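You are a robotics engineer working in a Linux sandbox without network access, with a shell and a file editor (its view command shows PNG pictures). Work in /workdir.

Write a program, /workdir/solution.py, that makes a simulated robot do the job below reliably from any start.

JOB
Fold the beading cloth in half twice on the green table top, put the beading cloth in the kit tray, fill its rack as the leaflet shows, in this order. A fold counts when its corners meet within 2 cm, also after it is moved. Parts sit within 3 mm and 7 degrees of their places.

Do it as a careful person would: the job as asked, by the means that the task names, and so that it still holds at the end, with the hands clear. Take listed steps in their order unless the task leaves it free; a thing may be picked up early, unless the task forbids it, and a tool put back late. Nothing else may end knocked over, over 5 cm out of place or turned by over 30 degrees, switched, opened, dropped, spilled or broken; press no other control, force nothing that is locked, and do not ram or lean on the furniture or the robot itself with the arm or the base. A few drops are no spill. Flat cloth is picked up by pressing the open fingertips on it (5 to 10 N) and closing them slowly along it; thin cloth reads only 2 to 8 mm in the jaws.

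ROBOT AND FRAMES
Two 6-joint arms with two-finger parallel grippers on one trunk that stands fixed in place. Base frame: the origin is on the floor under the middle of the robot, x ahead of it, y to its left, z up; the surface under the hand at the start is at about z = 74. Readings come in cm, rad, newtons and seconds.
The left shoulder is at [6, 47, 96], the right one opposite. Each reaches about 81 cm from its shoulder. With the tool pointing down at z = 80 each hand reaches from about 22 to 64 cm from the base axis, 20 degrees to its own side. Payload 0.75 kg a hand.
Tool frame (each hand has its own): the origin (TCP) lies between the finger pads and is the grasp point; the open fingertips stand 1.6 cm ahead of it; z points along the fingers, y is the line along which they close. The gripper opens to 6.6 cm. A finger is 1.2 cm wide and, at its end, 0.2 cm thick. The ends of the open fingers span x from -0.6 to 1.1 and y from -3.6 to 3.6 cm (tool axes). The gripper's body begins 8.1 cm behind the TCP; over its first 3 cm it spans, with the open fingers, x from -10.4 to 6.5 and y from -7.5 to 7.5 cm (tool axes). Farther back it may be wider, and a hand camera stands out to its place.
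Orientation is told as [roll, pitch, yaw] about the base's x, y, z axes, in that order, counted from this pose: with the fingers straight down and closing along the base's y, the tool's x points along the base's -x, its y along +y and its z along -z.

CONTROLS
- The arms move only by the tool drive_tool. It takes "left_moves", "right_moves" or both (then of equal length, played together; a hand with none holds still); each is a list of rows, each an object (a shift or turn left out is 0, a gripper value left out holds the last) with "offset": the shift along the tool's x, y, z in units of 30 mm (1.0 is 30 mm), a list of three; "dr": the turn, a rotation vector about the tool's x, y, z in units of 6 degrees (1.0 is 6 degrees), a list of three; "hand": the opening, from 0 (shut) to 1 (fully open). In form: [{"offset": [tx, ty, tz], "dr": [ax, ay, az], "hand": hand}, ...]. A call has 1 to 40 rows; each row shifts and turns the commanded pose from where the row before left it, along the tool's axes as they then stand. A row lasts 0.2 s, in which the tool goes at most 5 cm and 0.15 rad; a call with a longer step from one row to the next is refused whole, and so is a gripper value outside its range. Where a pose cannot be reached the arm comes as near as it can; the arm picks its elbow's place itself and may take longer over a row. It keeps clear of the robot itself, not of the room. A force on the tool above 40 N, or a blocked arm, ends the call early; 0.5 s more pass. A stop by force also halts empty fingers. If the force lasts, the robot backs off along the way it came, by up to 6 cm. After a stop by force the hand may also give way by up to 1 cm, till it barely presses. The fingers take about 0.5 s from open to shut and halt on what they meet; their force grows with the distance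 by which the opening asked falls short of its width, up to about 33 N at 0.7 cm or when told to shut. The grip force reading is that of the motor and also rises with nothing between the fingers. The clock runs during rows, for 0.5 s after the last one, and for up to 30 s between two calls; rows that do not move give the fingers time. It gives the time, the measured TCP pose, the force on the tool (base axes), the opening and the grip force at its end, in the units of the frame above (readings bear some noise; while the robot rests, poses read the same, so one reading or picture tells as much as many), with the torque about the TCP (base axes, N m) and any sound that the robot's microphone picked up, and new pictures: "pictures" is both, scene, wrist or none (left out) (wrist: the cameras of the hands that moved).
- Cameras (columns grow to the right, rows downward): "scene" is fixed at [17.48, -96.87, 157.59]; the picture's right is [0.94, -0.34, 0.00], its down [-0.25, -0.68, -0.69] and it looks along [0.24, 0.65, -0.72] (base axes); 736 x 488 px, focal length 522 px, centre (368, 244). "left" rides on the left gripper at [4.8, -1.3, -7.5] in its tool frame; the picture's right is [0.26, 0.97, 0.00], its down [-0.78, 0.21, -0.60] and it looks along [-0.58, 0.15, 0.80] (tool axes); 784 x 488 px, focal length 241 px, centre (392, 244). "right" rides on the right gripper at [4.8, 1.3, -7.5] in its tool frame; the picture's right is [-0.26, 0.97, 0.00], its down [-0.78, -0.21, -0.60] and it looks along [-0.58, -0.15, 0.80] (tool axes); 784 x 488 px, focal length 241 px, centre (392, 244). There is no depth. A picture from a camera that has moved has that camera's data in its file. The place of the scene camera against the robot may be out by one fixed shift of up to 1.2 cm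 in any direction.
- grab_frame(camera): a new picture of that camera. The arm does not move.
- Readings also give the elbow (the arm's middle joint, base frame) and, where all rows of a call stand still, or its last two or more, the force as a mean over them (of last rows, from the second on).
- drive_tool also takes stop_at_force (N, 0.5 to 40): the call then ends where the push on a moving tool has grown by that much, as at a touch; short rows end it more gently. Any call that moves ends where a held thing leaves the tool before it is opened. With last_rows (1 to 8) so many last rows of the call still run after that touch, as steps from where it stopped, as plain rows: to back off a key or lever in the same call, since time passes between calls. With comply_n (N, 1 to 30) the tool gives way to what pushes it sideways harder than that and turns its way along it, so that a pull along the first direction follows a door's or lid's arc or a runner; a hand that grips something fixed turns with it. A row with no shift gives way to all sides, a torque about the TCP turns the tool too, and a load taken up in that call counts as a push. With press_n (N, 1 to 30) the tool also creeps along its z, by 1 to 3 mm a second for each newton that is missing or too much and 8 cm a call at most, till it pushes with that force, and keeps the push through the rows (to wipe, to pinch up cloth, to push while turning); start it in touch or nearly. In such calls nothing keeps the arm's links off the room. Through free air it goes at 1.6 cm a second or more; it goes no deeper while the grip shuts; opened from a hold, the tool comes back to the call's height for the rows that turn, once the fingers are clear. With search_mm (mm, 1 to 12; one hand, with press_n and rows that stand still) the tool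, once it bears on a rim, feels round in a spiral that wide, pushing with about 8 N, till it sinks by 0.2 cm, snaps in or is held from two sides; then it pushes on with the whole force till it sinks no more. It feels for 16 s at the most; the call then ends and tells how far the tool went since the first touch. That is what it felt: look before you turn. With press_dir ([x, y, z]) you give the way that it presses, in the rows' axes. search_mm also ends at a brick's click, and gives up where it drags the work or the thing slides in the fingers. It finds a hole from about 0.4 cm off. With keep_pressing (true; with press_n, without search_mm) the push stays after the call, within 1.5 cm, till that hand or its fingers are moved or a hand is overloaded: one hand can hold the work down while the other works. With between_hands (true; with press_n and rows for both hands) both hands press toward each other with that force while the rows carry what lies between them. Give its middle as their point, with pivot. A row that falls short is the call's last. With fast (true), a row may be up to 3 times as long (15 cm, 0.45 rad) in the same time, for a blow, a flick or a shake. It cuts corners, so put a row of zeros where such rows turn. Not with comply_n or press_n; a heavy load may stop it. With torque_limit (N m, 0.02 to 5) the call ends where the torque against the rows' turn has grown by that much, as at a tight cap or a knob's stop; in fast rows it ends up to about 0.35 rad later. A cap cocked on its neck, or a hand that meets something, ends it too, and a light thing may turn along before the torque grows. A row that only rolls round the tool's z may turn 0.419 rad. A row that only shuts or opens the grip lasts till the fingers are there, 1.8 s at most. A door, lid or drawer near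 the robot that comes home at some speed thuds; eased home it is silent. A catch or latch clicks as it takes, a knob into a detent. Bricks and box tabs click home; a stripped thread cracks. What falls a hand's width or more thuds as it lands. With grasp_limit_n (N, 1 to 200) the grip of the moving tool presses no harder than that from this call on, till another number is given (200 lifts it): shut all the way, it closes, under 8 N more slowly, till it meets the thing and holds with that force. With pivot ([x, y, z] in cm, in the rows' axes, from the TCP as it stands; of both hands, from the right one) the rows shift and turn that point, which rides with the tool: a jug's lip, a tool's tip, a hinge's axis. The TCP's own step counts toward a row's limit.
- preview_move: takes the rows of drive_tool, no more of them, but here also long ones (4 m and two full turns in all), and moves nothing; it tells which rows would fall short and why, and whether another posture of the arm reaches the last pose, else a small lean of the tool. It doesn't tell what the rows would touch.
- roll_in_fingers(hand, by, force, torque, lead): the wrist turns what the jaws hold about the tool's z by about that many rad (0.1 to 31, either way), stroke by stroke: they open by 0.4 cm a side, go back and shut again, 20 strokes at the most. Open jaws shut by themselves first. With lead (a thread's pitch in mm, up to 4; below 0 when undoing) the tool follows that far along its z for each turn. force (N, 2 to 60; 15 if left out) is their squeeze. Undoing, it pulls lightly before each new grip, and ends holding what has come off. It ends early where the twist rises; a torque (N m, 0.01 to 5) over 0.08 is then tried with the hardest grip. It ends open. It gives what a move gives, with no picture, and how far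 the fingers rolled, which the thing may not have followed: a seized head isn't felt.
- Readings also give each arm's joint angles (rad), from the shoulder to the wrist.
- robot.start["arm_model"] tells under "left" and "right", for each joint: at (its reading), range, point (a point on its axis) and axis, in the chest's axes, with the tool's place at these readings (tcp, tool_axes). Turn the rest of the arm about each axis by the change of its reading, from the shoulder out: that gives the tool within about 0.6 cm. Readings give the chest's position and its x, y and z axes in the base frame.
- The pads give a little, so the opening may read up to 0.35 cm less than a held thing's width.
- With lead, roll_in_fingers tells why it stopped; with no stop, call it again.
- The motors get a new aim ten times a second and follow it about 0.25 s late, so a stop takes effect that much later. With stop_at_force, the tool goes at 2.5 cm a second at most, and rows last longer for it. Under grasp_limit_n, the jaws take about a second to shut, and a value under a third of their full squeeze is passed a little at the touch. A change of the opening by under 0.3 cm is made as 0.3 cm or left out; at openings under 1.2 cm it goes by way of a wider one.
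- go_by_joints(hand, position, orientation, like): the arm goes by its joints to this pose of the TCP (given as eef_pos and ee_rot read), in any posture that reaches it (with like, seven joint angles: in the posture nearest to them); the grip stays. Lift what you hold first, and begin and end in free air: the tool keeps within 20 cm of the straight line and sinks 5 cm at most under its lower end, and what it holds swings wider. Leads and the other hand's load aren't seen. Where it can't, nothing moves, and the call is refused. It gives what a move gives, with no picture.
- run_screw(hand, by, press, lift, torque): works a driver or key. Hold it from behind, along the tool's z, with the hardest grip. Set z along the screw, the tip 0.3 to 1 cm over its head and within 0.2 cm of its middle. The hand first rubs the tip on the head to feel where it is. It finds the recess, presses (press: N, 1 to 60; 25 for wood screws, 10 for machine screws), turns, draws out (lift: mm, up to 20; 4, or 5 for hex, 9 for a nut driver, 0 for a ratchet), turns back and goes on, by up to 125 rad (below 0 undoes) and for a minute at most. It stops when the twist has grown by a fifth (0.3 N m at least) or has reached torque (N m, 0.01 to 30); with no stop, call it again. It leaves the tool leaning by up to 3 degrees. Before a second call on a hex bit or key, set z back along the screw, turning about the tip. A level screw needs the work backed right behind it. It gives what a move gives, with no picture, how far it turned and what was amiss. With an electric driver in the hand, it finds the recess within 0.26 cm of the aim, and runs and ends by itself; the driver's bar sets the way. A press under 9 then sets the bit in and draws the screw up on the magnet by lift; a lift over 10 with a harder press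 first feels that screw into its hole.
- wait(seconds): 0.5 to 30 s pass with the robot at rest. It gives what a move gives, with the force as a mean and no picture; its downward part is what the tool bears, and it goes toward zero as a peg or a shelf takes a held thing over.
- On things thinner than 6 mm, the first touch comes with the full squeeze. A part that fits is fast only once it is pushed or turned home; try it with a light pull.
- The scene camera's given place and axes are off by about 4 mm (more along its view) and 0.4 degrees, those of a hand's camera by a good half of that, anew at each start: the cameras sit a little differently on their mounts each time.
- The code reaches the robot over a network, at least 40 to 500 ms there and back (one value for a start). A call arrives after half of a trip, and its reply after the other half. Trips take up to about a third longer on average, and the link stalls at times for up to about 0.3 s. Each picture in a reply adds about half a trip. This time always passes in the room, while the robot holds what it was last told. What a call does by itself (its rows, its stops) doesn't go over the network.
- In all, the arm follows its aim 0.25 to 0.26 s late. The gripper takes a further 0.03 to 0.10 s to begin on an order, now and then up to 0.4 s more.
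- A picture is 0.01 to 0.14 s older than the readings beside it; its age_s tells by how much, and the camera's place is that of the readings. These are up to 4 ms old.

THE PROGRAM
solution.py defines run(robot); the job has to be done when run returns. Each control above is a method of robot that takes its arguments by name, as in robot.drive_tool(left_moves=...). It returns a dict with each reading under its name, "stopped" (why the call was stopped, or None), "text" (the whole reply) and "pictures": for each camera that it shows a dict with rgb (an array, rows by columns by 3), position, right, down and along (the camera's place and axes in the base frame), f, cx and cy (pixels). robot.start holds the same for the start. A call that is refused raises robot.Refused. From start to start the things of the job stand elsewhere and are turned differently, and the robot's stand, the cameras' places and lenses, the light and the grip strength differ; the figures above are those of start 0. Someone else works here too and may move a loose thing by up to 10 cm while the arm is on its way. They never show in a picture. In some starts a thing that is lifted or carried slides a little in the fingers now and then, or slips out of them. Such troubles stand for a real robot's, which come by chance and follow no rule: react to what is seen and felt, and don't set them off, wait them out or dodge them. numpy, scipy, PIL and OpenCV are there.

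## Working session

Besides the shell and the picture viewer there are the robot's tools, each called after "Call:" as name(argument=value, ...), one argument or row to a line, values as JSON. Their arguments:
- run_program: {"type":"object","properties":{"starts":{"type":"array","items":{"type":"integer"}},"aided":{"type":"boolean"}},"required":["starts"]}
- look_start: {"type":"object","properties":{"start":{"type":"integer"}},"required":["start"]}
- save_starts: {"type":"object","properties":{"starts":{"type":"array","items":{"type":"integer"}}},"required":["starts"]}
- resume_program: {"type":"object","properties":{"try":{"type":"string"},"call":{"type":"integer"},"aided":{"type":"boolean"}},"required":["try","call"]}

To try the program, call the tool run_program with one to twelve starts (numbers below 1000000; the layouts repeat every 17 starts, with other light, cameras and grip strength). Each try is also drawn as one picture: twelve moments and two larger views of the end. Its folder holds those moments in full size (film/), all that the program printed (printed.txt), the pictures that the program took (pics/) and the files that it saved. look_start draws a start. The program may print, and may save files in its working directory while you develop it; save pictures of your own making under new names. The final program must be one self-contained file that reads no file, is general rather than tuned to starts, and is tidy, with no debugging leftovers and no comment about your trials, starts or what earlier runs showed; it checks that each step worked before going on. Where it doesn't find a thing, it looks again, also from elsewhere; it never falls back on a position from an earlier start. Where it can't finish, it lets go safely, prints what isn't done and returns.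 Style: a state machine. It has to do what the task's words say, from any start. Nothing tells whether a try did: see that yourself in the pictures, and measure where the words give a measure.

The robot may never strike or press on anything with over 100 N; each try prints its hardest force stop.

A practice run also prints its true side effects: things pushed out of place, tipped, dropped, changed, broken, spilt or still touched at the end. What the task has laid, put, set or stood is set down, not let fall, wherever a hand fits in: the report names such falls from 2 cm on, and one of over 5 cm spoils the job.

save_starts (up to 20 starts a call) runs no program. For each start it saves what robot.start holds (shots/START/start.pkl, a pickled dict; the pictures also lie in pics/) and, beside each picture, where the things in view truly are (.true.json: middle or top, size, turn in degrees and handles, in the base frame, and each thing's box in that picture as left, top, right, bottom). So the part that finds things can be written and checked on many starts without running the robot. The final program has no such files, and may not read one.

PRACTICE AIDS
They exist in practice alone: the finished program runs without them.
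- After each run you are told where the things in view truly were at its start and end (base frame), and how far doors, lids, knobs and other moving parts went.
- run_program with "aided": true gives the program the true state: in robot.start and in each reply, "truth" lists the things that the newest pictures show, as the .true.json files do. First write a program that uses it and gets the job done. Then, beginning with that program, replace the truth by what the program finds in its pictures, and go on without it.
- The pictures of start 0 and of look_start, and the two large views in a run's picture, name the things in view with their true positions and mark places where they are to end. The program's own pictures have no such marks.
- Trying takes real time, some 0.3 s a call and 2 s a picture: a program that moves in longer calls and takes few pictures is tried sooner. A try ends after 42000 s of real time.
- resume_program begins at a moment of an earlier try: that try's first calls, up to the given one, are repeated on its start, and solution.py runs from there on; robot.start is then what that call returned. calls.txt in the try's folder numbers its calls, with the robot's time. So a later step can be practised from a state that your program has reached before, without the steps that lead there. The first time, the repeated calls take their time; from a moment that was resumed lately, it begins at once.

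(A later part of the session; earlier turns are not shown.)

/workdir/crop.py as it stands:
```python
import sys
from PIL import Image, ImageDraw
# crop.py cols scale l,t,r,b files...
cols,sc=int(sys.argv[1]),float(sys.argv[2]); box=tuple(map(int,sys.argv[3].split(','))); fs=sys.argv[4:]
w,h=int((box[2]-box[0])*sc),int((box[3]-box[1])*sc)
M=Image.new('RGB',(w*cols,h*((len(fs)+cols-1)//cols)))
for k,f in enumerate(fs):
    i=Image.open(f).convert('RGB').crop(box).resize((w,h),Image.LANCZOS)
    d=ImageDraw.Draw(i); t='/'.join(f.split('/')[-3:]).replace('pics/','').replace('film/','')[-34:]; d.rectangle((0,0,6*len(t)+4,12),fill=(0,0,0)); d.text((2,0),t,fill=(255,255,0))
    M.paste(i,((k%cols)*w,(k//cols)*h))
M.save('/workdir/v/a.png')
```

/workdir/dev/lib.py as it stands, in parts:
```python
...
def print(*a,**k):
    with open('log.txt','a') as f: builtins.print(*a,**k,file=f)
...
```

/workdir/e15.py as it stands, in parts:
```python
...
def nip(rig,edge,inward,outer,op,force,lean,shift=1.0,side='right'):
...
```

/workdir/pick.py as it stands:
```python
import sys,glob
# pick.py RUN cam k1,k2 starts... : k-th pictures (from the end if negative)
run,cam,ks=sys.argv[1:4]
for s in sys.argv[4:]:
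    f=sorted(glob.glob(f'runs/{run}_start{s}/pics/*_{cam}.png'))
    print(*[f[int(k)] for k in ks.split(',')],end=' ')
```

Call:
run_program(
  starts=[34,35,36,37,38,39,40,41,43,47,48,49],
  aided=true,
)

```text
start 34: the program ran to its end; ended at 57 s after 23 calls; force stops 0; side effects: none; picture: runs/022_start34/film.png
truly, at the start (base frame, cm): beading cloth middle [44.0, -3.5, 74.1], its own corners [[25.8, 11.6, 74.1], [28.9, -20.6, 74.1], [61.1, -18.0, 74.1], [58.0, 14.2, 74.1]], 100% lying open; green table top top [54.5, -2.0, 74.0], turned -90.0 degrees; kit tray top [50.0, -35.5, 74.5], turned -90.0 degrees; sample tube middle [43.9, 29.5, 77.2], turned -24.0 degrees; sample tube middle [60.3, 28.6, 77.2], turned 61.0 degrees; sample tube middle [33.1, 22.4, 77.2], turned 148.0 degrees; needle case middle [43.4, 19.3, 77.2], turned -96.0 degrees; thread bobbin middle [27.0, 18.9, 75.1], turned 99.0 degrees; thread bobbin middle [48.9, 23.3, 75.1], turned 152.0 degrees; beeswax cake middle [55.8, 21.7, 75.7], turned -166.0 degrees; kit tray middle [46.0, -35.5, 77.5], turned -90.0 degrees
truly, at the end (base frame, cm): beading cloth middle [35.4, -5.5, 74.3], its own corners [[27.8, 11.3, 74.2], [30.8, -20.1, 75.7], [28.5, -21.3, 74.1], [28.0, 10.4, 74.1]], 51% lying open; green table top top [54.5, -2.0, 74.0], turned -90.0 degrees; kit tray top [50.0, -35.5, 74.5], turned -90.0 degrees; sample tube middle [43.9, 29.5, 77.2], turned -24.0 degrees; sample tube middle [60.3, 28.6, 77.2], turned 61.0 degrees; sample tube middle [33.1, 22.4, 77.2], turned 148.0 degrees; needle case middle [43.4, 19.3, 77.2], turned -96.0 degrees; thread bobbin middle [27.0, 18.9, 75.1], turned 99.0 degrees; thread bobbin middle [48.9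, 23.3, 75.1], turned 152.0 degrees; beeswax cake middle [55.8, 21.7, 75.7], turned -166.0 degrees; kit tray middle [46.0, -35.5, 77.5], turned -90.0 degrees

start 35: the program ran to its end; ended at 107 s after 49 calls; force stops 0; side effects: none; picture: runs/022_start35/film.png
truly, at the start (base frame, cm): beading cloth middle [43.1, -0.8, 74.1], its own corners [[25.3, 14.8, 74.1], [27.6, -17.5, 74.1], [59.9, -15.7, 74.1], [57.5, 16.5, 74.1]], 100% lying open; green table top top [54.5, -2.0, 74.0], turned -90.0 degrees; kit tray top [50.0, -35.5, 74.5], turned -90.0 degrees; sample tube middle [45.4, 28.0, 77.2], turned -21.0 degrees; sample tube middle [46.6, 37.7, 77.2], turned -137.0 degrees; sample tube middle [60.1, 34.9, 77.2], turned 57.0 degrees; needle case middle [29.8, 27.4, 77.2], turned -75.0 degrees; thread bobbin middle [39.8, 34.6, 75.1], turned -140.0 degrees; thread bobbin middle [30.2, 40.5, 75.1], turned 169.0 degrees; beeswax cake middle [35.4, 22.7, 75.7], turned -44.0 degrees; kit tray middle [46.0, -35.5, 77.5], turned -90.0 degrees
truly, at the end (base frame, cm): beading cloth middle [34.3, -10.5, 74.6], its own corners [[26.0, 5.1, 74.1], [28.6, -25.6, 74.1], [31.7, -24.7, 74.1], [27.1, 5.2, 74.1]], 45% lying open; green table top top [54.5, -2.0, 74.0], turned -90.0 degrees; kit tray top [50.3, -36.7, 74.5], turned -87.0 degrees; sample tube middle [45.4, 28.0, 77.2], turned -21.0 degrees; sample tube middle [46.6, 37.7, 77.2], turned -137.0 degrees; sample tube middle [60.1, 34.9, 77.2], turned 57.0 degrees; needle case middle [29.8, 27.4, 77.2], turned -75.0 degrees; thread bobbin middle [39.8, 34.6, 75.1], turned -140.0 degrees; thread bobbin middle [30.2, 40.5, 75.1], turned 169.0 degrees; beeswax cake middle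 [35.4, 22.7, 75.7], turned -44.0 degrees; kit tray middle [46.3, -36.9, 77.5], turned -87.0 degrees

start 36: the program ran to its end; ended at 174 s after 66 calls; force stops 0; side effects: none; picture: runs/022_start36/film.png
truly, at the start (base frame, cm): beading cloth middle [38.9, 1.9, 74.1], its own corners [[21.8, 18.2, 74.1], [22.9, -14.2, 74.1], [55.2, -13.7, 74.1], [54.1, 18.6, 74.1]], 100% lying open; green table top top [49.5, 3.0, 74.0], turned -90.0 degrees; kit tray top [45.0, -30.5, 74.5], turned -90.0 degrees; sample tube middle [32.9, 26.0, 77.2], turned 72.0 degrees; sample tube middle [52.4, 30.8, 77.2], turned -77.0 degrees; sample tube middle [32.3, 40.4, 77.2], turned -54.0 degrees; needle case middle [37.2, 35.8, 77.2], turned -64.0 degrees; thread bobbin middle [37.5, 29.0, 75.1], turned 85.0 degrees; thread bobbin middle [44.9, 41.6, 75.1], turned 65.0 degrees; beeswax cake middle [36.6, 55.4, 75.7], turned 62.0 degrees; kit tray middle [41.0, -30.5, 77.5], turned -90.0 degrees
truly, at the end (base frame, cm): beading cloth middle [35.4, -5.0, 74.4], its own corners [[25.5, 9.9, 74.1], [31.0, -21.0, 74.2], [31.4, -21.3, 74.1], [26.6, 10.0, 74.1]], 48% lying open; green table top top [49.5, 3.0, 74.0], turned -90.0 degrees; kit tray top [45.3, -33.5, 74.5], turned -86.0 degrees; sample tube middle [32.9, 26.0, 77.2], turned 72.0 degrees; sample tube middle [52.4, 30.8, 77.2], turned -77.0 degrees; sample tube middle [32.3, 40.4, 77.2], turned -54.0 degrees; needle case middle [37.2, 35.8, 77.2], turned -64.0 degrees; thread bobbin middle [37.5, 29.0, 75.1], turned 85.0 degrees; thread bobbin middle [44.9, 41.6, 75.1], turned 65.0 degrees; beeswax cake middle [36.6, 55.4, 75.7], turned 62.0 degrees; kit tray middle [41.3, -33.8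, 77.5], turned -86.0 degrees; leaflet middle [69.4, -31.2, 87.3], turned -91.0 degrees

start 37: the program ran to its end; ended at 140 s after 64 calls; force stops 0; side effects: none; picture: runs/022_start37/film.png
truly, at the start (base frame, cm): beading cloth middle [45.4, -3.2, 74.1], its own corners [[26.7, 11.4, 74.1], [30.9, -20.7, 74.1], [63.0, -17.2, 74.1], [58.8, 14.9, 74.1]], 100% lying open; green table top top [54.5, -2.0, 74.0], turned -90.0 degrees; kit tray top [50.0, -35.5, 74.5], turned -90.0 degrees; sample tube middle [42.2, 32.1, 77.2], turned 40.0 degrees; sample tube middle [35.0, 19.2, 77.2], turned -174.0 degrees; sample tube middle [40.8, 19.1, 77.2], turned 44.0 degrees; needle case middle [33.6, 35.0, 77.2], turned -117.0 degrees; thread bobbin middle [35.0, 44.6, 75.1], turned 138.0 degrees; thread bobbin middle [48.4, 41.5, 75.1], turned -67.0 degrees; beeswax cake middle [30.6, 26.5, 75.7], turned -24.0 degrees; kit tray middle [46.0, -35.5, 77.5], turned -90.0 degrees
truly, at the end (base frame, cm): beading cloth middle [34.7, -9.4, 74.5], its own corners [[25.1, 5.0, 74.1], [29.4, -23.7, 74.1], [31.3, -25.0, 74.1], [27.7, 6.5, 74.1]], 46% lying open; green table top top [54.5, -2.0, 74.0], turned -90.0 degrees; kit tray top [50.3, -36.7, 74.5], turned -87.0 degrees; sample tube middle [42.2, 32.1, 77.2], turned 40.0 degrees; sample tube middle [35.0, 19.2, 77.2], turned -174.0 degrees; sample tube middle [40.8, 19.1, 77.2], turned 44.0 degrees; needle case middle [33.6, 35.0, 77.2], turned -117.0 degrees; thread bobbin middle [35.0, 44.6, 75.1], turned 138.0 degrees; thread bobbin middle [48.4, 41.5, 75.1], turned -67.0 degrees; beeswax cake middle [30.6, 26.5, 75.7], turned -24.0 degrees; kit tray middle [46.3, -36.9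, 77.5], turned -87.0 degrees

start 38: the program ran to its end; ended at 151 s after 69 calls; force stops 0; side effects: none; picture: runs/022_start38/film.png
truly, at the start (base frame, cm): beading cloth middle [44.9, -0.8, 74.1], its own corners [[27.8, 15.5, 74.1], [28.8, -16.8, 74.1], [61.1, -16.4, 74.1], [60.1, 15.9, 74.1]], 100% lying open; green table top top [54.5, -2.0, 74.0], turned -90.0 degrees; kit tray top [50.0, -35.5, 74.5], turned -90.0 degrees; sample tube middle [32.6, 49.4, 77.2], turned -91.0 degrees; sample tube middle [34.0, 26.2, 77.2], turned 34.0 degrees; sample tube middle [37.0, 38.4, 77.2], turned -169.0 degrees; needle case middle [47.4, 19.1, 77.2], turned -80.0 degrees; thread bobbin middle [37.8, 47.8, 75.1], turned -40.0 degrees; thread bobbin middle [43.0, 23.6, 75.1], turned -31.0 degrees; beeswax cake middle [56.9, 22.9, 75.7], turned -15.0 degrees; kit tray middle [46.0, -35.5, 77.5], turned -90.0 degrees
truly, at the end (base frame, cm): beading cloth middle [34.4, -7.4, 74.4], its own corners [[27.5, 9.3, 74.2], [28.6, -22.6, 74.3], [28.8, -22.5, 74.1], [28.1, 8.8, 74.1]], 46% lying open; green table top top [54.5, -2.0, 74.0], turned -90.0 degrees; kit tray top [50.0, -35.5, 74.5], turned -90.0 degrees; sample tube middle [32.6, 49.4, 77.2], turned -91.0 degrees; sample tube middle [34.0, 26.2, 77.2], turned 34.0 degrees; sample tube middle [37.0, 38.4, 77.2], turned -169.0 degrees; needle case middle [47.4, 19.1, 77.2], turned -80.0 degrees; thread bobbin middle [37.8, 47.8, 75.1], turned -40.0 degrees; thread bobbin middle [43.0, 23.6, 75.1], turned -31.0 degrees; beeswax cake middle [56.9, 22.9, 75.7], turned -15.0 degrees; kit tray middle [46.0, -35.5, 77.5], turned -90.0 degrees; leaflet middle [74.5, -33.6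, 87.3], turned -89.0 degrees

start 39: the program ran to its end; ended at 121 s after 56 calls; force stops 0; side effects: none; picture: runs/022_start39/film.png
truly, at the start (base frame, cm): beading cloth middle [44.7, -4.2, 74.1], its own corners [[28.2, 12.7, 74.1], [28.1, -19.7, 74.1], [60.4, -20.3, 74.1], [60.5, 11.9, 74.1]], 100% lying open; green table top top [54.5, -2.0, 74.0], turned -90.0 degrees; kit tray top [50.0, -35.5, 74.5], turned -90.0 degrees; sample tube middle [61.6, 25.1, 77.2], turned -39.0 degrees; sample tube middle [36.2, 20.5, 77.2], turned -32.0 degrees; sample tube middle [34.7, 45.3, 77.2], turned -157.0 degrees; needle case middle [44.9, 35.3, 77.2], turned -100.0 degrees; thread bobbin middle [27.2, 17.8, 75.1], turned -12.0 degrees; thread bobbin middle [55.8, 37.7, 75.1], turned -144.0 degrees; beeswax cake middle [32.0, 28.9, 75.7], turned 170.0 degrees; kit tray middle [46.0, -35.5, 77.5], turned -90.0 degrees
truly, at the end (base frame, cm): beading cloth middle [33.6, -9.6, 74.4], its own corners [[22.8, 4.1, 73.4], [30.8, -25.6, 75.5], [28.6, -24.8, 74.1], [26.3, 6.6, 74.1]], 47% lying open; green table top top [54.5, -2.0, 74.0], turned -90.0 degrees; kit tray top [50.7, -37.2, 74.5], turned -85.0 degrees; sample tube middle [61.6, 25.1, 77.2], turned -39.0 degrees; sample tube middle [36.2, 20.5, 77.2], turned -32.0 degrees; sample tube middle [34.7, 45.3, 77.2], turned -157.0 degrees; needle case middle [44.9, 35.3, 77.2], turned -100.0 degrees; thread bobbin middle [27.2, 17.8, 75.1], turned -12.0 degrees; thread bobbin middle [55.8, 37.7, 75.1], turned -144.0 degrees; beeswax cake middle [32.0, 28.9, 75.7], turned 170.0 degrees; kit tray middle [46.7, -37.6, 77.5], turned -85.0 degrees; leaflet middle [74.2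, -27.9, 87.3], turned -90.0 degrees

start 40: the program ran to its end; ended at 143 s after 59 calls; force stops 1, the hardest at 51 N; side effects: none; picture: runs/022_start40/film.png
truly, at the start (base frame, cm): beading cloth middle [49.6, 0.8, 74.1], its own corners [[32.3, 16.8, 74.1], [33.8, -15.5, 74.1], [66.1, -14.5, 74.1], [64.5, 17.7, 74.1]], 100% lying open; green table top top [59.5, 3.0, 74.0], turned -90.0 degrees; kit tray top [55.0, -30.5, 74.5], turned -90.0 degrees; sample tube middle [60.6, 35.7, 77.2], turned -172.0 degrees; sample tube middle [32.8, 32.9, 77.2], turned -83.0 degrees; sample tube middle [41.4, 51.8, 77.2], turned -52.0 degrees; needle case middle [38.1, 35.2, 77.2], turned -90.0 degrees; thread bobbin middle [56.8, 44.3, 75.1], turned 25.0 degrees; thread bobbin middle [52.5, 27.3, 75.1], turned -8.0 degrees; beeswax cake middle [34.6, 40.2, 75.7], turned -114.0 degrees; kit tray middle [51.0, -30.5, 77.5], turned -90.0 degrees
truly, at the end (base frame, cm): beading cloth middle [37.1, -3.7, 74.4], its own corners [[27.2, 11.0, 73.5], [32.2, -16.2, 74.3], [31.6, -19.3, 74.1], [29.4, 12.2, 74.1]], 48% lying open; green table top top [59.5, 3.0, 74.0], turned -90.0 degrees; kit tray top [54.6, -30.8, 74.5], turned -97.0 degrees; sample tube middle [60.6, 35.7, 77.2], turned -172.0 degrees; sample tube middle [32.8, 32.9, 77.2], turned -83.0 degrees; sample tube middle [41.4, 51.8, 77.2], turned -52.0 degrees; needle case middle [38.1, 35.2, 77.2], turned -90.0 degrees; thread bobbin middle [56.8, 44.3, 75.1], turned 25.0 degrees; thread bobbin middle [52.5, 27.3, 75.1], turned -8.0 degrees; beeswax cake middle [34.6, 40.2, 75.7], turned -114.0 degrees; kit tray middle [50.6, -30.3, 77.5], turned -97.0 degrees

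start 41: the program ran to its end; ended at 143 s after 66 calls; force stops 0; side effects: none; picture: runs/022_start41/film.png
truly, at the start (base frame, cm): beading cloth middle [46.6, -0.1, 74.1], its own corners [[28.6, 15.4, 74.1], [31.2, -16.9, 74.1], [63.5, -14.9, 74.1], [60.9, 17.3, 74.1]], 100% lying open; green table top top [54.5, -2.0, 74.0], turned -90.0 degrees; kit tray top [50.0, -35.5, 74.5], turned -90.0 degrees; sample tube middle [40.7, 50.4, 77.2], turned -14.0 degrees; sample tube middle [37.3, 21.2, 77.2], turned -54.0 degrees; sample tube middle [32.3, 37.8, 77.2], turned -124.0 degrees; needle case middle [42.7, 29.5, 77.2], turned -59.0 degrees; thread bobbin middle [55.3, 24.5, 75.1], turned -157.0 degrees; thread bobbin middle [45.2, 18.4, 75.1], turned -110.0 degrees; beeswax cake middle [29.3, 24.5, 75.7], turned 165.0 degrees; kit tray middle [46.0, -35.5, 77.5], turned -90.0 degrees
truly, at the end (base frame, cm): beading cloth middle [35.4, -7.1, 74.4], its own corners [[26.6, 8.8, 74.3], [29.5, -22.9, 75.4], [30.1, -23.6, 74.1], [27.1, 8.2, 74.1]], 49% lying open; green table top top [54.5, -2.0, 74.0], turned -90.0 degrees; kit tray top [50.3, -36.6, 74.5], turned -87.0 degrees; sample tube middle [40.7, 50.4, 77.2], turned -14.0 degrees; sample tube middle [37.3, 21.2, 77.2], turned -54.0 degrees; sample tube middle [32.3, 37.8, 77.2], turned -124.0 degrees; needle case middle [42.7, 29.5, 77.2], turned -59.0 degrees; thread bobbin middle [55.3, 24.5, 75.1], turned -157.0 degrees; thread bobbin middle [45.2, 18.4, 75.1], turned -110.0 degrees; beeswax cake middle [29.3, 24.5, 75.7], turned 165.0 degrees; kit tray middle [46.3, -36.8, 77.5], turned -87.0 degrees; leaflet middle [74.9, -37.0, 87.3], turned -90.0 degrees

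start 43: the program ran to its end; ended at 129 s after 50 calls; force stops 0; side effects: none; picture: runs/022_start43/film.png
truly, at the start (base frame, cm): beading cloth middle [45.6, -4.1, 74.1], its own corners [[28.5, 12.1, 74.1], [29.6, -20.2, 74.1], [61.9, -19.6, 74.1], [60.8, 12.6, 74.1]], 100% lying open; green table top top [54.5, -2.0, 74.0], turned -90.0 degrees; kit tray top [50.0, -35.5, 74.5], turned -90.0 degrees; sample tube middle [45.8, 21.4, 77.2], turned 45.0 degrees; sample tube middle [60.5, 28.2, 77.2], turned -156.0 degrees; sample tube middle [44.8, 40.4, 77.2], turned -116.0 degrees; needle case middle [44.6, 35.2, 77.2], turned -120.0 degrees; thread bobbin middle [51.8, 51.7, 75.1], turned 119.0 degrees; thread bobbin middle [43.1, 28.7, 75.1], turned -154.0 degrees; beeswax cake middle [31.9, 41.1, 75.7], turned 45.0 degrees; kit tray middle [46.0, -35.5, 77.5], turned -90.0 degrees
truly, at the end (base frame, cm): beading cloth middle [35.9, -5.7, 74.4], its own corners [[27.9, 10.7, 74.3], [31.3, -20.2, 76.7], [29.5, -21.8, 74.1], [28.5, 10.1, 74.1]], 50% lying open; green table top top [54.5, -2.0, 74.0], turned -90.0 degrees; kit tray top [50.0, -35.5, 74.5], turned -90.0 degrees; sample tube middle [45.8, 21.4, 77.2], turned 45.0 degrees; sample tube middle [60.5, 28.2, 77.2], turned -156.0 degrees; sample tube middle [44.8, 40.4, 77.2], turned -116.0 degrees; needle case middle [44.6, 35.2, 77.2], turned -120.0 degrees; thread bobbin middle [43.1, 28.7, 75.1], turned -154.0 degrees; beeswax cake middle [31.9, 41.1, 75.7], turned 45.0 degrees; kit tray middle [46.0, -35.5, 77.5], turned -90.0 degrees; leaflet middle [74.2, -33.6, 87.3], turned -88.0 degrees

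start 47: the program ran to its end; ended at 173 s after 70 calls; force stops 0; side effects: none; picture: runs/022_start47/film.png
truly, at the start (base frame, cm): beading cloth middle [46.6, 9.9, 74.1], its own corners [[28.6, 25.4, 74.1], [31.2, -6.9, 74.1], [63.5, -4.9, 74.1], [60.9, 27.3, 74.1]], 100% lying open; green table top top [54.5, 8.0, 74.0], turned -90.0 degrees; kit tray top [50.0, -25.5, 74.5], turned -90.0 degrees; sample tube middle [63.4, 32.3, 77.2], turned -65.0 degrees; sample tube middle [36.7, 34.4, 77.2], turned 143.0 degrees; sample tube middle [28.7, 40.2, 77.2], turned -104.0 degrees; needle case middle [35.3, 43.7, 77.2], turned -66.0 degrees; thread bobbin middle [43.2, 38.9, 75.1], turned -78.0 degrees; thread bobbin middle [30.2, 34.4, 75.1], turned 158.0 degrees; beeswax cake middle [59.2, 39.1, 75.7], turned -39.0 degrees; kit tray middle [46.0, -25.5, 77.5], turned -90.0 degrees
truly, at the end (base frame, cm): beading cloth middle [34.6, 1.9, 74.4], its own corners [[26.1, 17.7, 74.1], [27.9, -13.3, 75.1], [28.1, -12.6, 74.1], [27.2, 17.6, 74.1]], 49% lying open; green table top top [54.5, 8.0, 74.0], turned -90.0 degrees; kit tray top [50.1, -25.9, 74.5], turned -89.0 degrees; sample tube middle [63.4, 32.3, 77.2], turned -65.0 degrees; sample tube middle [36.7, 34.4, 77.2], turned 143.0 degrees; sample tube middle [28.7, 40.2, 77.2], turned -104.0 degrees; needle case middle [35.3, 43.7, 77.2], turned -66.0 degrees; thread bobbin middle [43.2, 38.9, 75.1], turned -78.0 degrees; thread bobbin middle [30.2, 34.4, 75.1], turned 158.0 degrees; kit tray middle [46.1, -26.0, 77.5], turned -89.0 degrees

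start 48: the program ran to its end; ended at 151 s after 67 calls; force stops 0; side effects: none; picture: runs/022_start48/film.png
truly, at the start (base frame, cm): beading cloth middle [44.4, 4.0, 74.1], its own corners [[26.0, 18.9, 74.1], [29.6, -13.3, 74.1], [61.8, -10.2, 74.1], [58.1, 21.9, 74.1]], 100% lying open; green table top top [54.5, 3.0, 74.0], turned -90.0 degrees; kit tray top [50.0, -30.5, 74.5], turned -90.0 degrees; sample tube middle [50.7, 27.8, 77.2], turned 141.0 degrees; sample tube middle [29.4, 45.4, 77.2], turned 98.0 degrees; sample tube middle [34.8, 40.0, 77.2], turned -113.0 degrees; needle case middle [32.0, 23.4, 77.2], turned -117.0 degrees; thread bobbin middle [44.7, 44.1, 75.1], turned -136.0 degrees; thread bobbin middle [50.5, 37.8, 75.1], turned 80.0 degrees; beeswax cake middle [37.8, 28.7, 75.7], turned 38.0 degrees; kit tray middle [46.0, -30.5, 77.5], turned -90.0 degrees
truly, at the end (base frame, cm): beading cloth middle [35.1, -2.8, 74.4], its own corners [[25.0, 11.9, 74.1], [32.3, -19.0, 74.2], [30.0, -18.6, 74.1], [27.5, 12.9, 74.1]], 47% lying open; green table top top [54.5, 3.0, 74.0], turned -90.0 degrees; kit tray top [50.2, -31.4, 74.5], turned -87.0 degrees; sample tube middle [50.7, 27.8, 77.2], turned 141.0 degrees; sample tube middle [29.4, 45.4, 77.2], turned 98.0 degrees; sample tube middle [34.8, 40.0, 77.2], turned -113.0 degrees; needle case middle [32.0, 23.4, 77.2], turned -117.0 degrees; thread bobbin middle [44.7, 44.1, 75.1], turned -136.0 degrees; beeswax cake middle [37.8, 28.7, 75.7], turned 38.0 degrees; kit tray middle [46.2, -31.6, 77.5], turned -87.0 degrees; leaflet middle [74.7, -32.8, 87.3], turned -90.0 degrees

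start 49: the program ran to its end; ended at 101 s after 42 calls; force stops 0; side effects: none; picture: runs/022_start49/film.png
truly, at the start (base frame, cm): beading cloth middle [46.3, -4.5, 74.1], its own corners [[27.9, 10.4, 74.1], [31.5, -21.8, 74.1], [63.7, -18.7, 74.1], [60.0, 13.4, 74.1]], 100% lying open; green table top top [54.5, -2.0, 74.0], turned -90.0 degrees; sample tube middle [50.8, 26.3, 77.2], turned 79.0 degrees; sample tube middle [30.0, 39.1, 77.2], turned -110.0 degrees; sample tube middle [56.5, 24.2, 77.2], turned 105.0 degrees; needle case middle [45.8, 22.3, 77.2], turned -90.0 degrees; thread bobbin middle [60.4, 32.4, 75.1], turned 180.0 degrees; thread bobbin middle [49.6, 36.2, 75.1], turned -59.0 degrees; beeswax cake middle [39.6, 41.2, 75.7], turned 174.0 degrees
truly, at the end (base frame, cm): beading cloth middle [35.0, -7.5, 74.3], its own corners [[26.3, 8.3, 74.1], [28.9, -20.1, 74.3], [27.5, -23.1, 74.1], [27.5, 8.7, 74.1]], 52% lying open; green table top top [54.5, -2.0, 74.0], turned -90.0 degrees; kit tray top [50.1, -36.0, 74.5], turned -88.0 degrees; sample tube middle [50.8, 26.3, 77.2], turned 79.0 degrees; sample tube middle [30.0, 39.1, 77.2], turned -110.0 degrees; sample tube middle [56.5, 24.2, 77.2], turned 105.0 degrees; thread bobbin middle [60.4, 32.4, 75.1], turned 180.0 degrees; thread bobbin middle [49.6, 36.2, 75.1], turned -59.0 degrees; beeswax cake middle [39.6, 41.2, 75.7], turned 174.0 degrees; kit tray middle [46.1, -36.1, 77.5], turned -88.0 degrees
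```

```bash
cd /workdir; for d in runs/022_*; do grep -hE "^(TEST|CRASH)" $d/log.txt | sed "s/^TEST//; s/$/ s${d##*start}/"; done | sed -E 's/ +/ /g; s/before /b/; s/pinch /p/; s/lift z /z/; s/after /a/; s/call /c/; s/\[ /[/g' | python3 -c "
import sys,re
for l in sorted(sys.stdin): print(re.sub(r'(\d\.\d)0? *([\] ])',r'\1\2',l.strip()))" 
```

```text
A 0 out -0.3 z 0.25 r0 2.38 r1 2.52 mv 1.38 o 0.33 0.32 b[-0.2 0.7] p[0.2 -0.1 3.2] dA -0.8 z[9.8 6.6] d 3.2 a[-0.2 0.5 1. ] c25 s38
A 0 out -0.36 z 0.11 r0 2.15 r1 2.03 mv 1.39 o 0.38 0.34 b[-0.4 0.8] p[-0.3 0.2 3.1] dA -0.9 z[9.7 6.6] d 3.1 a[-0.2 0.4 1.1] c23 s36
A 1 out -0.16 z 0.28 r0 2.25 r1 2.08 mv 1.6 o 0.31 0.31 b[-0.2 0.3] p[0.3 0.1 3.1] dA -0.3 z[9.2 6.1] d 3.1 a[-0.2 0. 2. ] c33 s47
A 1 out -0.22 z 0.22 r0 2.58 r1 2.18 mv 1.33 o 0.28 0.28 b[0.1 0.4] p[-0.3 0.4 0.5] dA -0.5 z[9.8 9.3] d 0.7 a[-0.6 0.1 0.1] c31 s35
A 2 out -0.31 z 0.36 r0 2.03 r1 2.03 mv 1.15 o 0.34 0.34 b[-0.4 0.3] p[-1. 0. -0.4] dA -1.6 z[7.9 8.4] d 1.0 a[-0.5 0.7 0.4] c40 s39
A 3 out -0.41 z 0.2 r0 1.76 r1 1.73 mv 1.35 o 0.3 0.3 b[0.3 0.7] p[0.1 -0.5 2.7] dA -2.8 z[9.6 6.8] d 2.8 a[0.6 0.1 0.6] c48 s37
A 3 out -0.5 z 0.44 r0 0.77 r1 0.43 mv 1.37 o 0.36 0.36 b[0.3 0.5] p[0.7 0. 0.5] dA -0.5 z[6.7 6.3] d 0.7 a[0.3 0.1 0.2] c51 s40
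A 4 out -0.42 z -0.1 r0 1.65 r1 1.62 mv 1.53 o 0.34 0.34 b[-0.4 1.5] p[-1. 0.1 1.2] dA -1.0 z[7.6 6.3] d 1.5 a[-0.6 0.3 0.1] c58 s36
A 5 out -0.37 z 0.36 r0 2.13 r1 2.28 mv 1.33 o 0.34 0.34 b[1.1 0.7] p[-0.3 0.5 0.9] dA -0.2 z[10.4 9.5] d 1.0 a[-0.6 0.7 1.3] c66 s41
B 0 out -0.09 z 0.14 r0 2.69 r1 3.2 mv 1.99 o 0.31 0.31 b[-0.4 0.8] p[-0.1 0. 3.1] dA -0.1 z[8.2 5. ] d 3.2 a[-0.2 0.3 1.3] c24 s47
B 0 out -0.25 z 0.19 r0 2.66 r1 2.69 mv 1.33 o 0.3 0.3 b[-0.2 0.9] p[0. 0.5 3. ] dA -0.5 z[9.1 6. ] d 3.2 a[-0.3 0.3 1.5] c23 s41
B 1 out -0.13 z 0.21 r0 3.08 r1 3.2 mv 1.35 o 0.94 0.32 b[0.2 1.4] p[0.2 0.8 2.1] dA -0.3 z[9. 6.5] d 2.7 a[0.2 0. 0.9] c32 s49
B 1 out -0.29 z 0.38 r0 2.84 r1 2.86 mv 1.4 o 0.61 0.32 b[-0.4 0.7] p[-0.2 0.5 2.9] dA -0.6 z[9.2 6.2] d 3.0 a[-0.2 0.2 1.6] c32 s43
B 2 out 0.05 z 0.08 r0 2.52 r1 2.5 mv 1.49 o 0.74 0.42 b[0.6 0.8] p[0.6 0.1 0.6] dA -0.1 z[6.2 5.6] d 0.9 a[0.9 -0.2 0.3] c40 s48
B 3 out -0.0 z 0.51 r0 2.79 r1 2.72 mv 1.64 o 0.36 0.32 b[0. 0.3] p[-0.1 0.2 2.8] dA 0.0 z[8.7 5.9] d 2.9 a[-0.5 -0.2 1.7] c51 s38
B 4 out -0.05 z 0.3 r0 2.43 r1 2.77 mv 1.86 o 0.29 0.23 b[0.1 -0.5] p[-0.3 0.9 3.5] dA -0.2 z[9.5 6.1] d 3.6 a[-0.6 -0.3 1.6] c60 s47
C 0 out -0.17 z 0.24 r0 1.99 r1 2.11 mv 1.48 o 0.29 0.29 b[-0.2 0.9] p[-0.8 1.1 1.8] dA -0.6 z[7.2 6.4] d 1.4 a[-0.4 0.7 0.1] c23 s43
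C 0 out -0.27 z 0.16 r0 1.94 r1 2.16 mv 1.55 o 0.27 0.25 b[-0.3 0.7] p[-0.8 1.1 1.4] dA -0.7 z[8.8 6.6] d 5.6 a[-0.5 0.6 0.1] c23 s39
C 1 out -0.14 z 0.11 r0 2.09 r1 2.39 mv 1.71 o 0.79 0.36 b[0.4 1.7] p[0.3 0.5 0.3] dA -0.5 z[6.1 5.4] d 1.4 a[0.7 0.7 0.2] c31 s40
C 1 out 0.04 z 0.13 r0 2.28 r1 1.83 mv 1.22 o 0.73 0.35 b[-0.4 0.5] p[-0.6 1.4 1.6] dA -0.5 z[7.4 6.5] d 1.3 a[-0.2 0.4 0.7] c31 s37
C 2 out -0.18 z -0.0 r0 2.37 r1 2.49 mv 1.85 o 0.84 0.8 b[-1.1 -0.1] p[-0.5 -0.5 1.5] dA 0.0 z[3.8 1.5] d 2.5 a[-1.2 0.1 0. ] c40 s36
C 3 out -0.04 z 0.39 r0 3.52 r1 3.71 mv 1.57 o 0.3 0.27 b[0.4 0.6] p[-1.1 1.6 2.4] dA -0.7 z[8.3 6.4] d 2.7 a[0.3 0.5 1.1] c49 s41
C 5 out -0.09 z -0.0 r0 2.1 r1 2.82 mv 1.96 o 0.61 0.32 b[1.1 -0.6] p[1.8 0.3 1.2] dA -0.2 z[4.4 1.1] d 3.3 a[2.3 -0.4 0.1] c67 s48
D 0 out 0.53 z 0.13 r0 0.82 r1 0.55 mv 1.37 o 0.29 0.25 b[-0.2 0.8] p[1.1 2.9 0.3] dA -0.8 z[6.4 0.1] d 8.9 a[0.4 1.7 0.5] c23 s40
D 0 out 0.74 z 0.12 r0 0.71 r1 0.81 mv 1.4 o 0.37 0.35 b[-0.2 0.8] p[1. 0.2 0.2] dA -1.1 z[6.7 6.4] d 1.0 a[1. 0.2 0.3] c23 s48
D 1 out 0.61 z 0.48 r0 0.82 r1 0.87 mv 1.28 o 0.72 0.28 b[-0.2 0.5] p[0.2 0. 0.3] dA -0.3 z[6.9 6.4] d 0.5 a[0.1 0.4 0.4] c35 s38
D 2 out 0.42 z 0.44 r0 0.46 r1 -0.44 mv 1.28 o 0.4 0.36 b[-0.6 0.1] p[-0.1 0.1 0.4] dA -0.8 z[6. 5.] d 2.8 a[-2.4 0.4 -0.2] c41 s35
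D 2 out 0.59 z 0.49 r0 0.91 r1 0.4 mv 1.36 o 0.39 0.36 b[-0.2 0. ] p[0.1 -0.1 0.1] dA -0.8 z[5.2 4.7] d 1.3 a[0.7 -0.1 0.2] c42 s47
D 3 out 0.3 z 0.47 r0 0.09 r1 -0.14 mv 1.28 o 0.27 0.25 b[-0.5 0.7] p[-0.5 0.4 0.1] dA -0.8 z[5.9 0.2] d 7.9 a[1. 0.9 0.2] c48 s39
D 4 out 0.43 z 0.25 r0 -0.11 r1 -0.48 mv 1.4 o 0.35 0.32 b[0.6 0.1] p[-0.3 0.1 0.1] dA -0.6 z[5.9 5.3] d 3.0 a[-0.6 -0.1 0. ] c56 s37
D 4 out 0.71 z 0.29 r0 1.03 r1 0.24 mv 0.97 o 0.29 0.29 b[0.3 0.1] p[0.1 -0.7 0.4] dA -1.0 z[5.7 0.1] d 7.3 a[0.6 3.1 0.2] c59 s40
D 5 out 0.54 z -0.03 r0 0.73 r1 0.53 mv 1.29 o 0.34 0.34 b[-0.6 0.3] p[-1.4 0.3 0. ] dA -0.9 z[6.4 6.1] d 1.3 a[-0.4 0.3 0.1] c66 s36
E 0 out 0.48 z 0.09 r0 1.31 r1 1.53 mv 1.48 o 0.2 0.17 b[-0.2 0.8] p[0.5 0.7 2.9] dA -0.9 z[8.6 0.1] d 11.0 a[2.3 1.2 1.6] c23 s34
E 1 out 0.54 z 0.45 r0 0.53 r1 -0.18 mv 1.26 o 0.27 0.23 b[-0.3 0.3] p[-0.1 0.5 0.4] dA -0.8 z[5.4 0.2] d 7.4 a[1.9 0.5 0.3] c32 s41
E 2 out 0.6 z 0.54 r0 0.63 r1 0.01 mv 1.25 o 0.61 0.23 b[-0.2 0.2] p[-0.3 0.5 0.1] dA -0.8 z[5.8 0.1] d 7.2 a[1.6 1.5 1.2] c41 s43
E 2 out 0.73 z 0.36 r0 0.35 r1 -0.16 mv 1.13 o 0.36 0.27 b[0.2 0. ] p[0. 2.4 0.2] dA -0.8 z[4.6 0.1] d 7.0 a[1.4 3. 0.2] c42 s49
E 3 out 0.81 z 0.2 r0 -0.06 r1 -0.36 mv 1.38 o 0.46 0.42 b[0.9 -0.2] p[0.7 0. 0.2] dA -1.0 z[4.8 4.1] d 1.6 a[-0.2 1.1 0.3] c49 s48
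E 4 out 0.74 z 0.65 r0 1.26 r1 0.56 mv 1.25 o 0.64 0.49 b[-0.5 -0.2] p[-0.5 -0.3 0.2] dA -0.4 z[4.5 4.3] d 1.0 a[-1.3 -0.4 0. ] c60 s38
E 5 out 1.1 z 0.32 r0 2.3 r1 2.71 mv 1.63 o 0.42 0.36 b[-0.6 -0.3] p[0.3 0. 0.6] dA 0.0 z[6.7 6.1] d 0.7 a[-0.2 -0.7 1. ] c70 s47
F 0 out -0.21 z 0.15 r0 2.75 r1 2.23 mv 0.84 o 0.32 0.32 b[-0.2 0.8] p[0.2 0.1 1. ] dA -1.3 z[7.6 6.6] d 1.0 a[0.1 0.4 0.1] c23 s35
F 1 out -0.17 z 0.32 r0 2.65 r1 2.53 mv 0.78 o 0.31 0.31 b[-0.5 0.6] p[0.4 0. 1.7] dA -1.5 z[8.2 6.4] d 1.9 a[-0.4 0.3 0.2] c32 s39
F 2 out -0.39 z 0.23 r0 1.43 r1 0.86 mv 0.91 o 0.22 0.19 b[-0.2 0.4] p[1. 1.8 0.2] dA -0.5 z[6.7 0.1] d 8.1 a[0.3 0.7 0.3] c40 s37
F 2 out 0.09 z 2.5 r0 2.34 r1 2.05 mv 0.87 o 0.0 0.0 b[0.7 0.7] p[0.3 0.6 0.7] dA 0.0 z[0.8 0.1] d 1.0 a[0.3 0.5 0.7] c41 s40
F 3 out -0.31 z 0.03 r0 0.9 r1 0.19 mv 0.78 o 0.38 0.27 b[-1.2 0.1] p[-1.4 2.9 0.1] dA -1.2 z[6.2 0.1] d 8.5 a[-0.4 1.5 0.3] c50 s36
F 4 out -0.24 z 0.41 r0 2.78 r1 2.91 mv 0.8 o 0.46 0.38 b[0.3 0.5] p[0.5 0.3 1.7] dA -1.3 z[8.1 6.4] d 1.8 a[1.1 0.7 1.7] c58 s41
G 0 out 0.21 z 0.21 r0 0.56 r1 0.67 mv 0.13 o 0.36 0.29 b[-0.3 0.9] p[-0.3 0.2 0.3] dA -1.9 z[6.8 6.1] d 1.5 a[0.2 1.4 1. ] c23 s49
G 1 out 0.11 z 0.26 r0 0.32 r1 0.54 mv 0.17 o 0.35 0.3 b[1. 0.2] p[1.6 0.8 -0.1] dA -1.3 z[6.8 6.7] d 1.8 a[0.6 0.8 0.4] c31 s48
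G 2 out 0.01 z 0.57 r0 0.72 r1 1.33 mv 0.09 o 0.67 0.31 b[0.1 0.4] p[0.6 -0.1 2.3] dA -0.8 z[9.1 6.6] d 2.6 a[0. 0.3 0.8] c43 s38
G 3 out 0.01 z 0.45 r0 0.57 r1 0.8 mv 0.15 o 0.34 0.34 b[0.7 -0.1] p[-0.2 -0.3 0.9] dA -1.0 z[7.2 6.3] d 1.0 a[0.1 -0.5 1.5] c51 s47
G 3 out 0.27 z 0.4 r0 0.95 r1 1.71 mv 0.23 o 0.32 0.32 b[-2.4 0.4] p[-2.5 0. 0.1] dA -2.1 z[6.7 5.7] d 3.1 a[-3.1 -0.9 0. ] c49 s35
G 4 out -0.02 z 0.43 r0 0.24 r1 0.63 mv 0.2 o 0.34 0.34 b[1. 0.9] p[1. 0.1 1.8] dA -3.0 z[8.9 7.2] d 2.0 a[2.2 -0.8 1.4] c56 s39
G 5 out 0.09 z 0.24 r0 -0.05 r1 0.05 mv 0.05 o 0.32 0.3 b[-0.6 -0.1] p[-0.7 -0.3 0. ] dA -2.7 z[5.6 5.4] d 3.3 a[-1.9 1.3 0. ] c64 s37
H 0 out -0.38 z 0.02 r0 1.67 r1 1.27 mv 1.36 o 0.27 0.27 b[-0.2 0.7] p[-0.7 1.1 3. ] dA -1.1 z[9.6 6.5] d 4.4 a[-0.4 0.5 1.4] c23 s37
H 1 out -0.12 z -0.02 r0 2.86 r1 3.14 mv 1.48 o 0.3 0.3 b[-0.2 0.4] p[-0.9 0.7 2.8] dA -1.3 z[8.8 6.3] d 2.7 a[-1.1 -0.1 1. ] c31 s36
H 2 out -0.26 z 0.42 r0 2.51 r1 2.59 mv 1.37 o 0.27 0.27 b[1.9 0.5] p[0.2 2.1 2.5] dA -0.4 z[9.2 6.7] d 3.0 a[0.4 0.6 1.1] c41 s41
H 3 out -0.29 z 0.51 r0 2.39 r1 2.07 mv 1.19 o 0.35 0.35 b[1.6 1.5] p[0.7 3. 0.1] dA -0.3 z[8.8 9.2] d 3.3 a[1.8 1.6 2.6] c50 s43
H 4 out 0.02 z 0.07 r0 2.53 r1 2.57 mv 1.55 o 0.35 0.34 b[-0.2 1.1] p[1.3 0.3 1. ] dA 0.0 z[6. 4.1] d 2.0 a[1.1 -0.6 0.1] c58 s48
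H 5 out -0.12 z 0.61 r0 2.98 r1 2.58 mv 1.36 o 0.82 0.29 b[-1.3 -0.4] p[1.1 -0.8 1.9] dA -0.2 z[8.6 7.5] d 1.5 a[-0.2 -0.1 0.2] c69 s38
```

```bash
cd /workdir
python3 crop.py 5 0.55 120,0,680,420 $(python3 pick.py 022 right 6,7,8,9 38) runs/022_start38/pics/$(ls runs/022_start38/pics | grep scene.png | sed -n 7p) $(python3 pick.py 022 right 6,7,8,9 47) runs/022_start47/pics/$(ls runs/022_start47/pics | grep scene.png | sed -n 7p)  $(python3 pick.py 022 right 6,7,8,9 43) runs/022_start43/pics/$(ls runs/022_start43/pics | grep scene.png | sed -n 7p)
```

```text
(no output)
```

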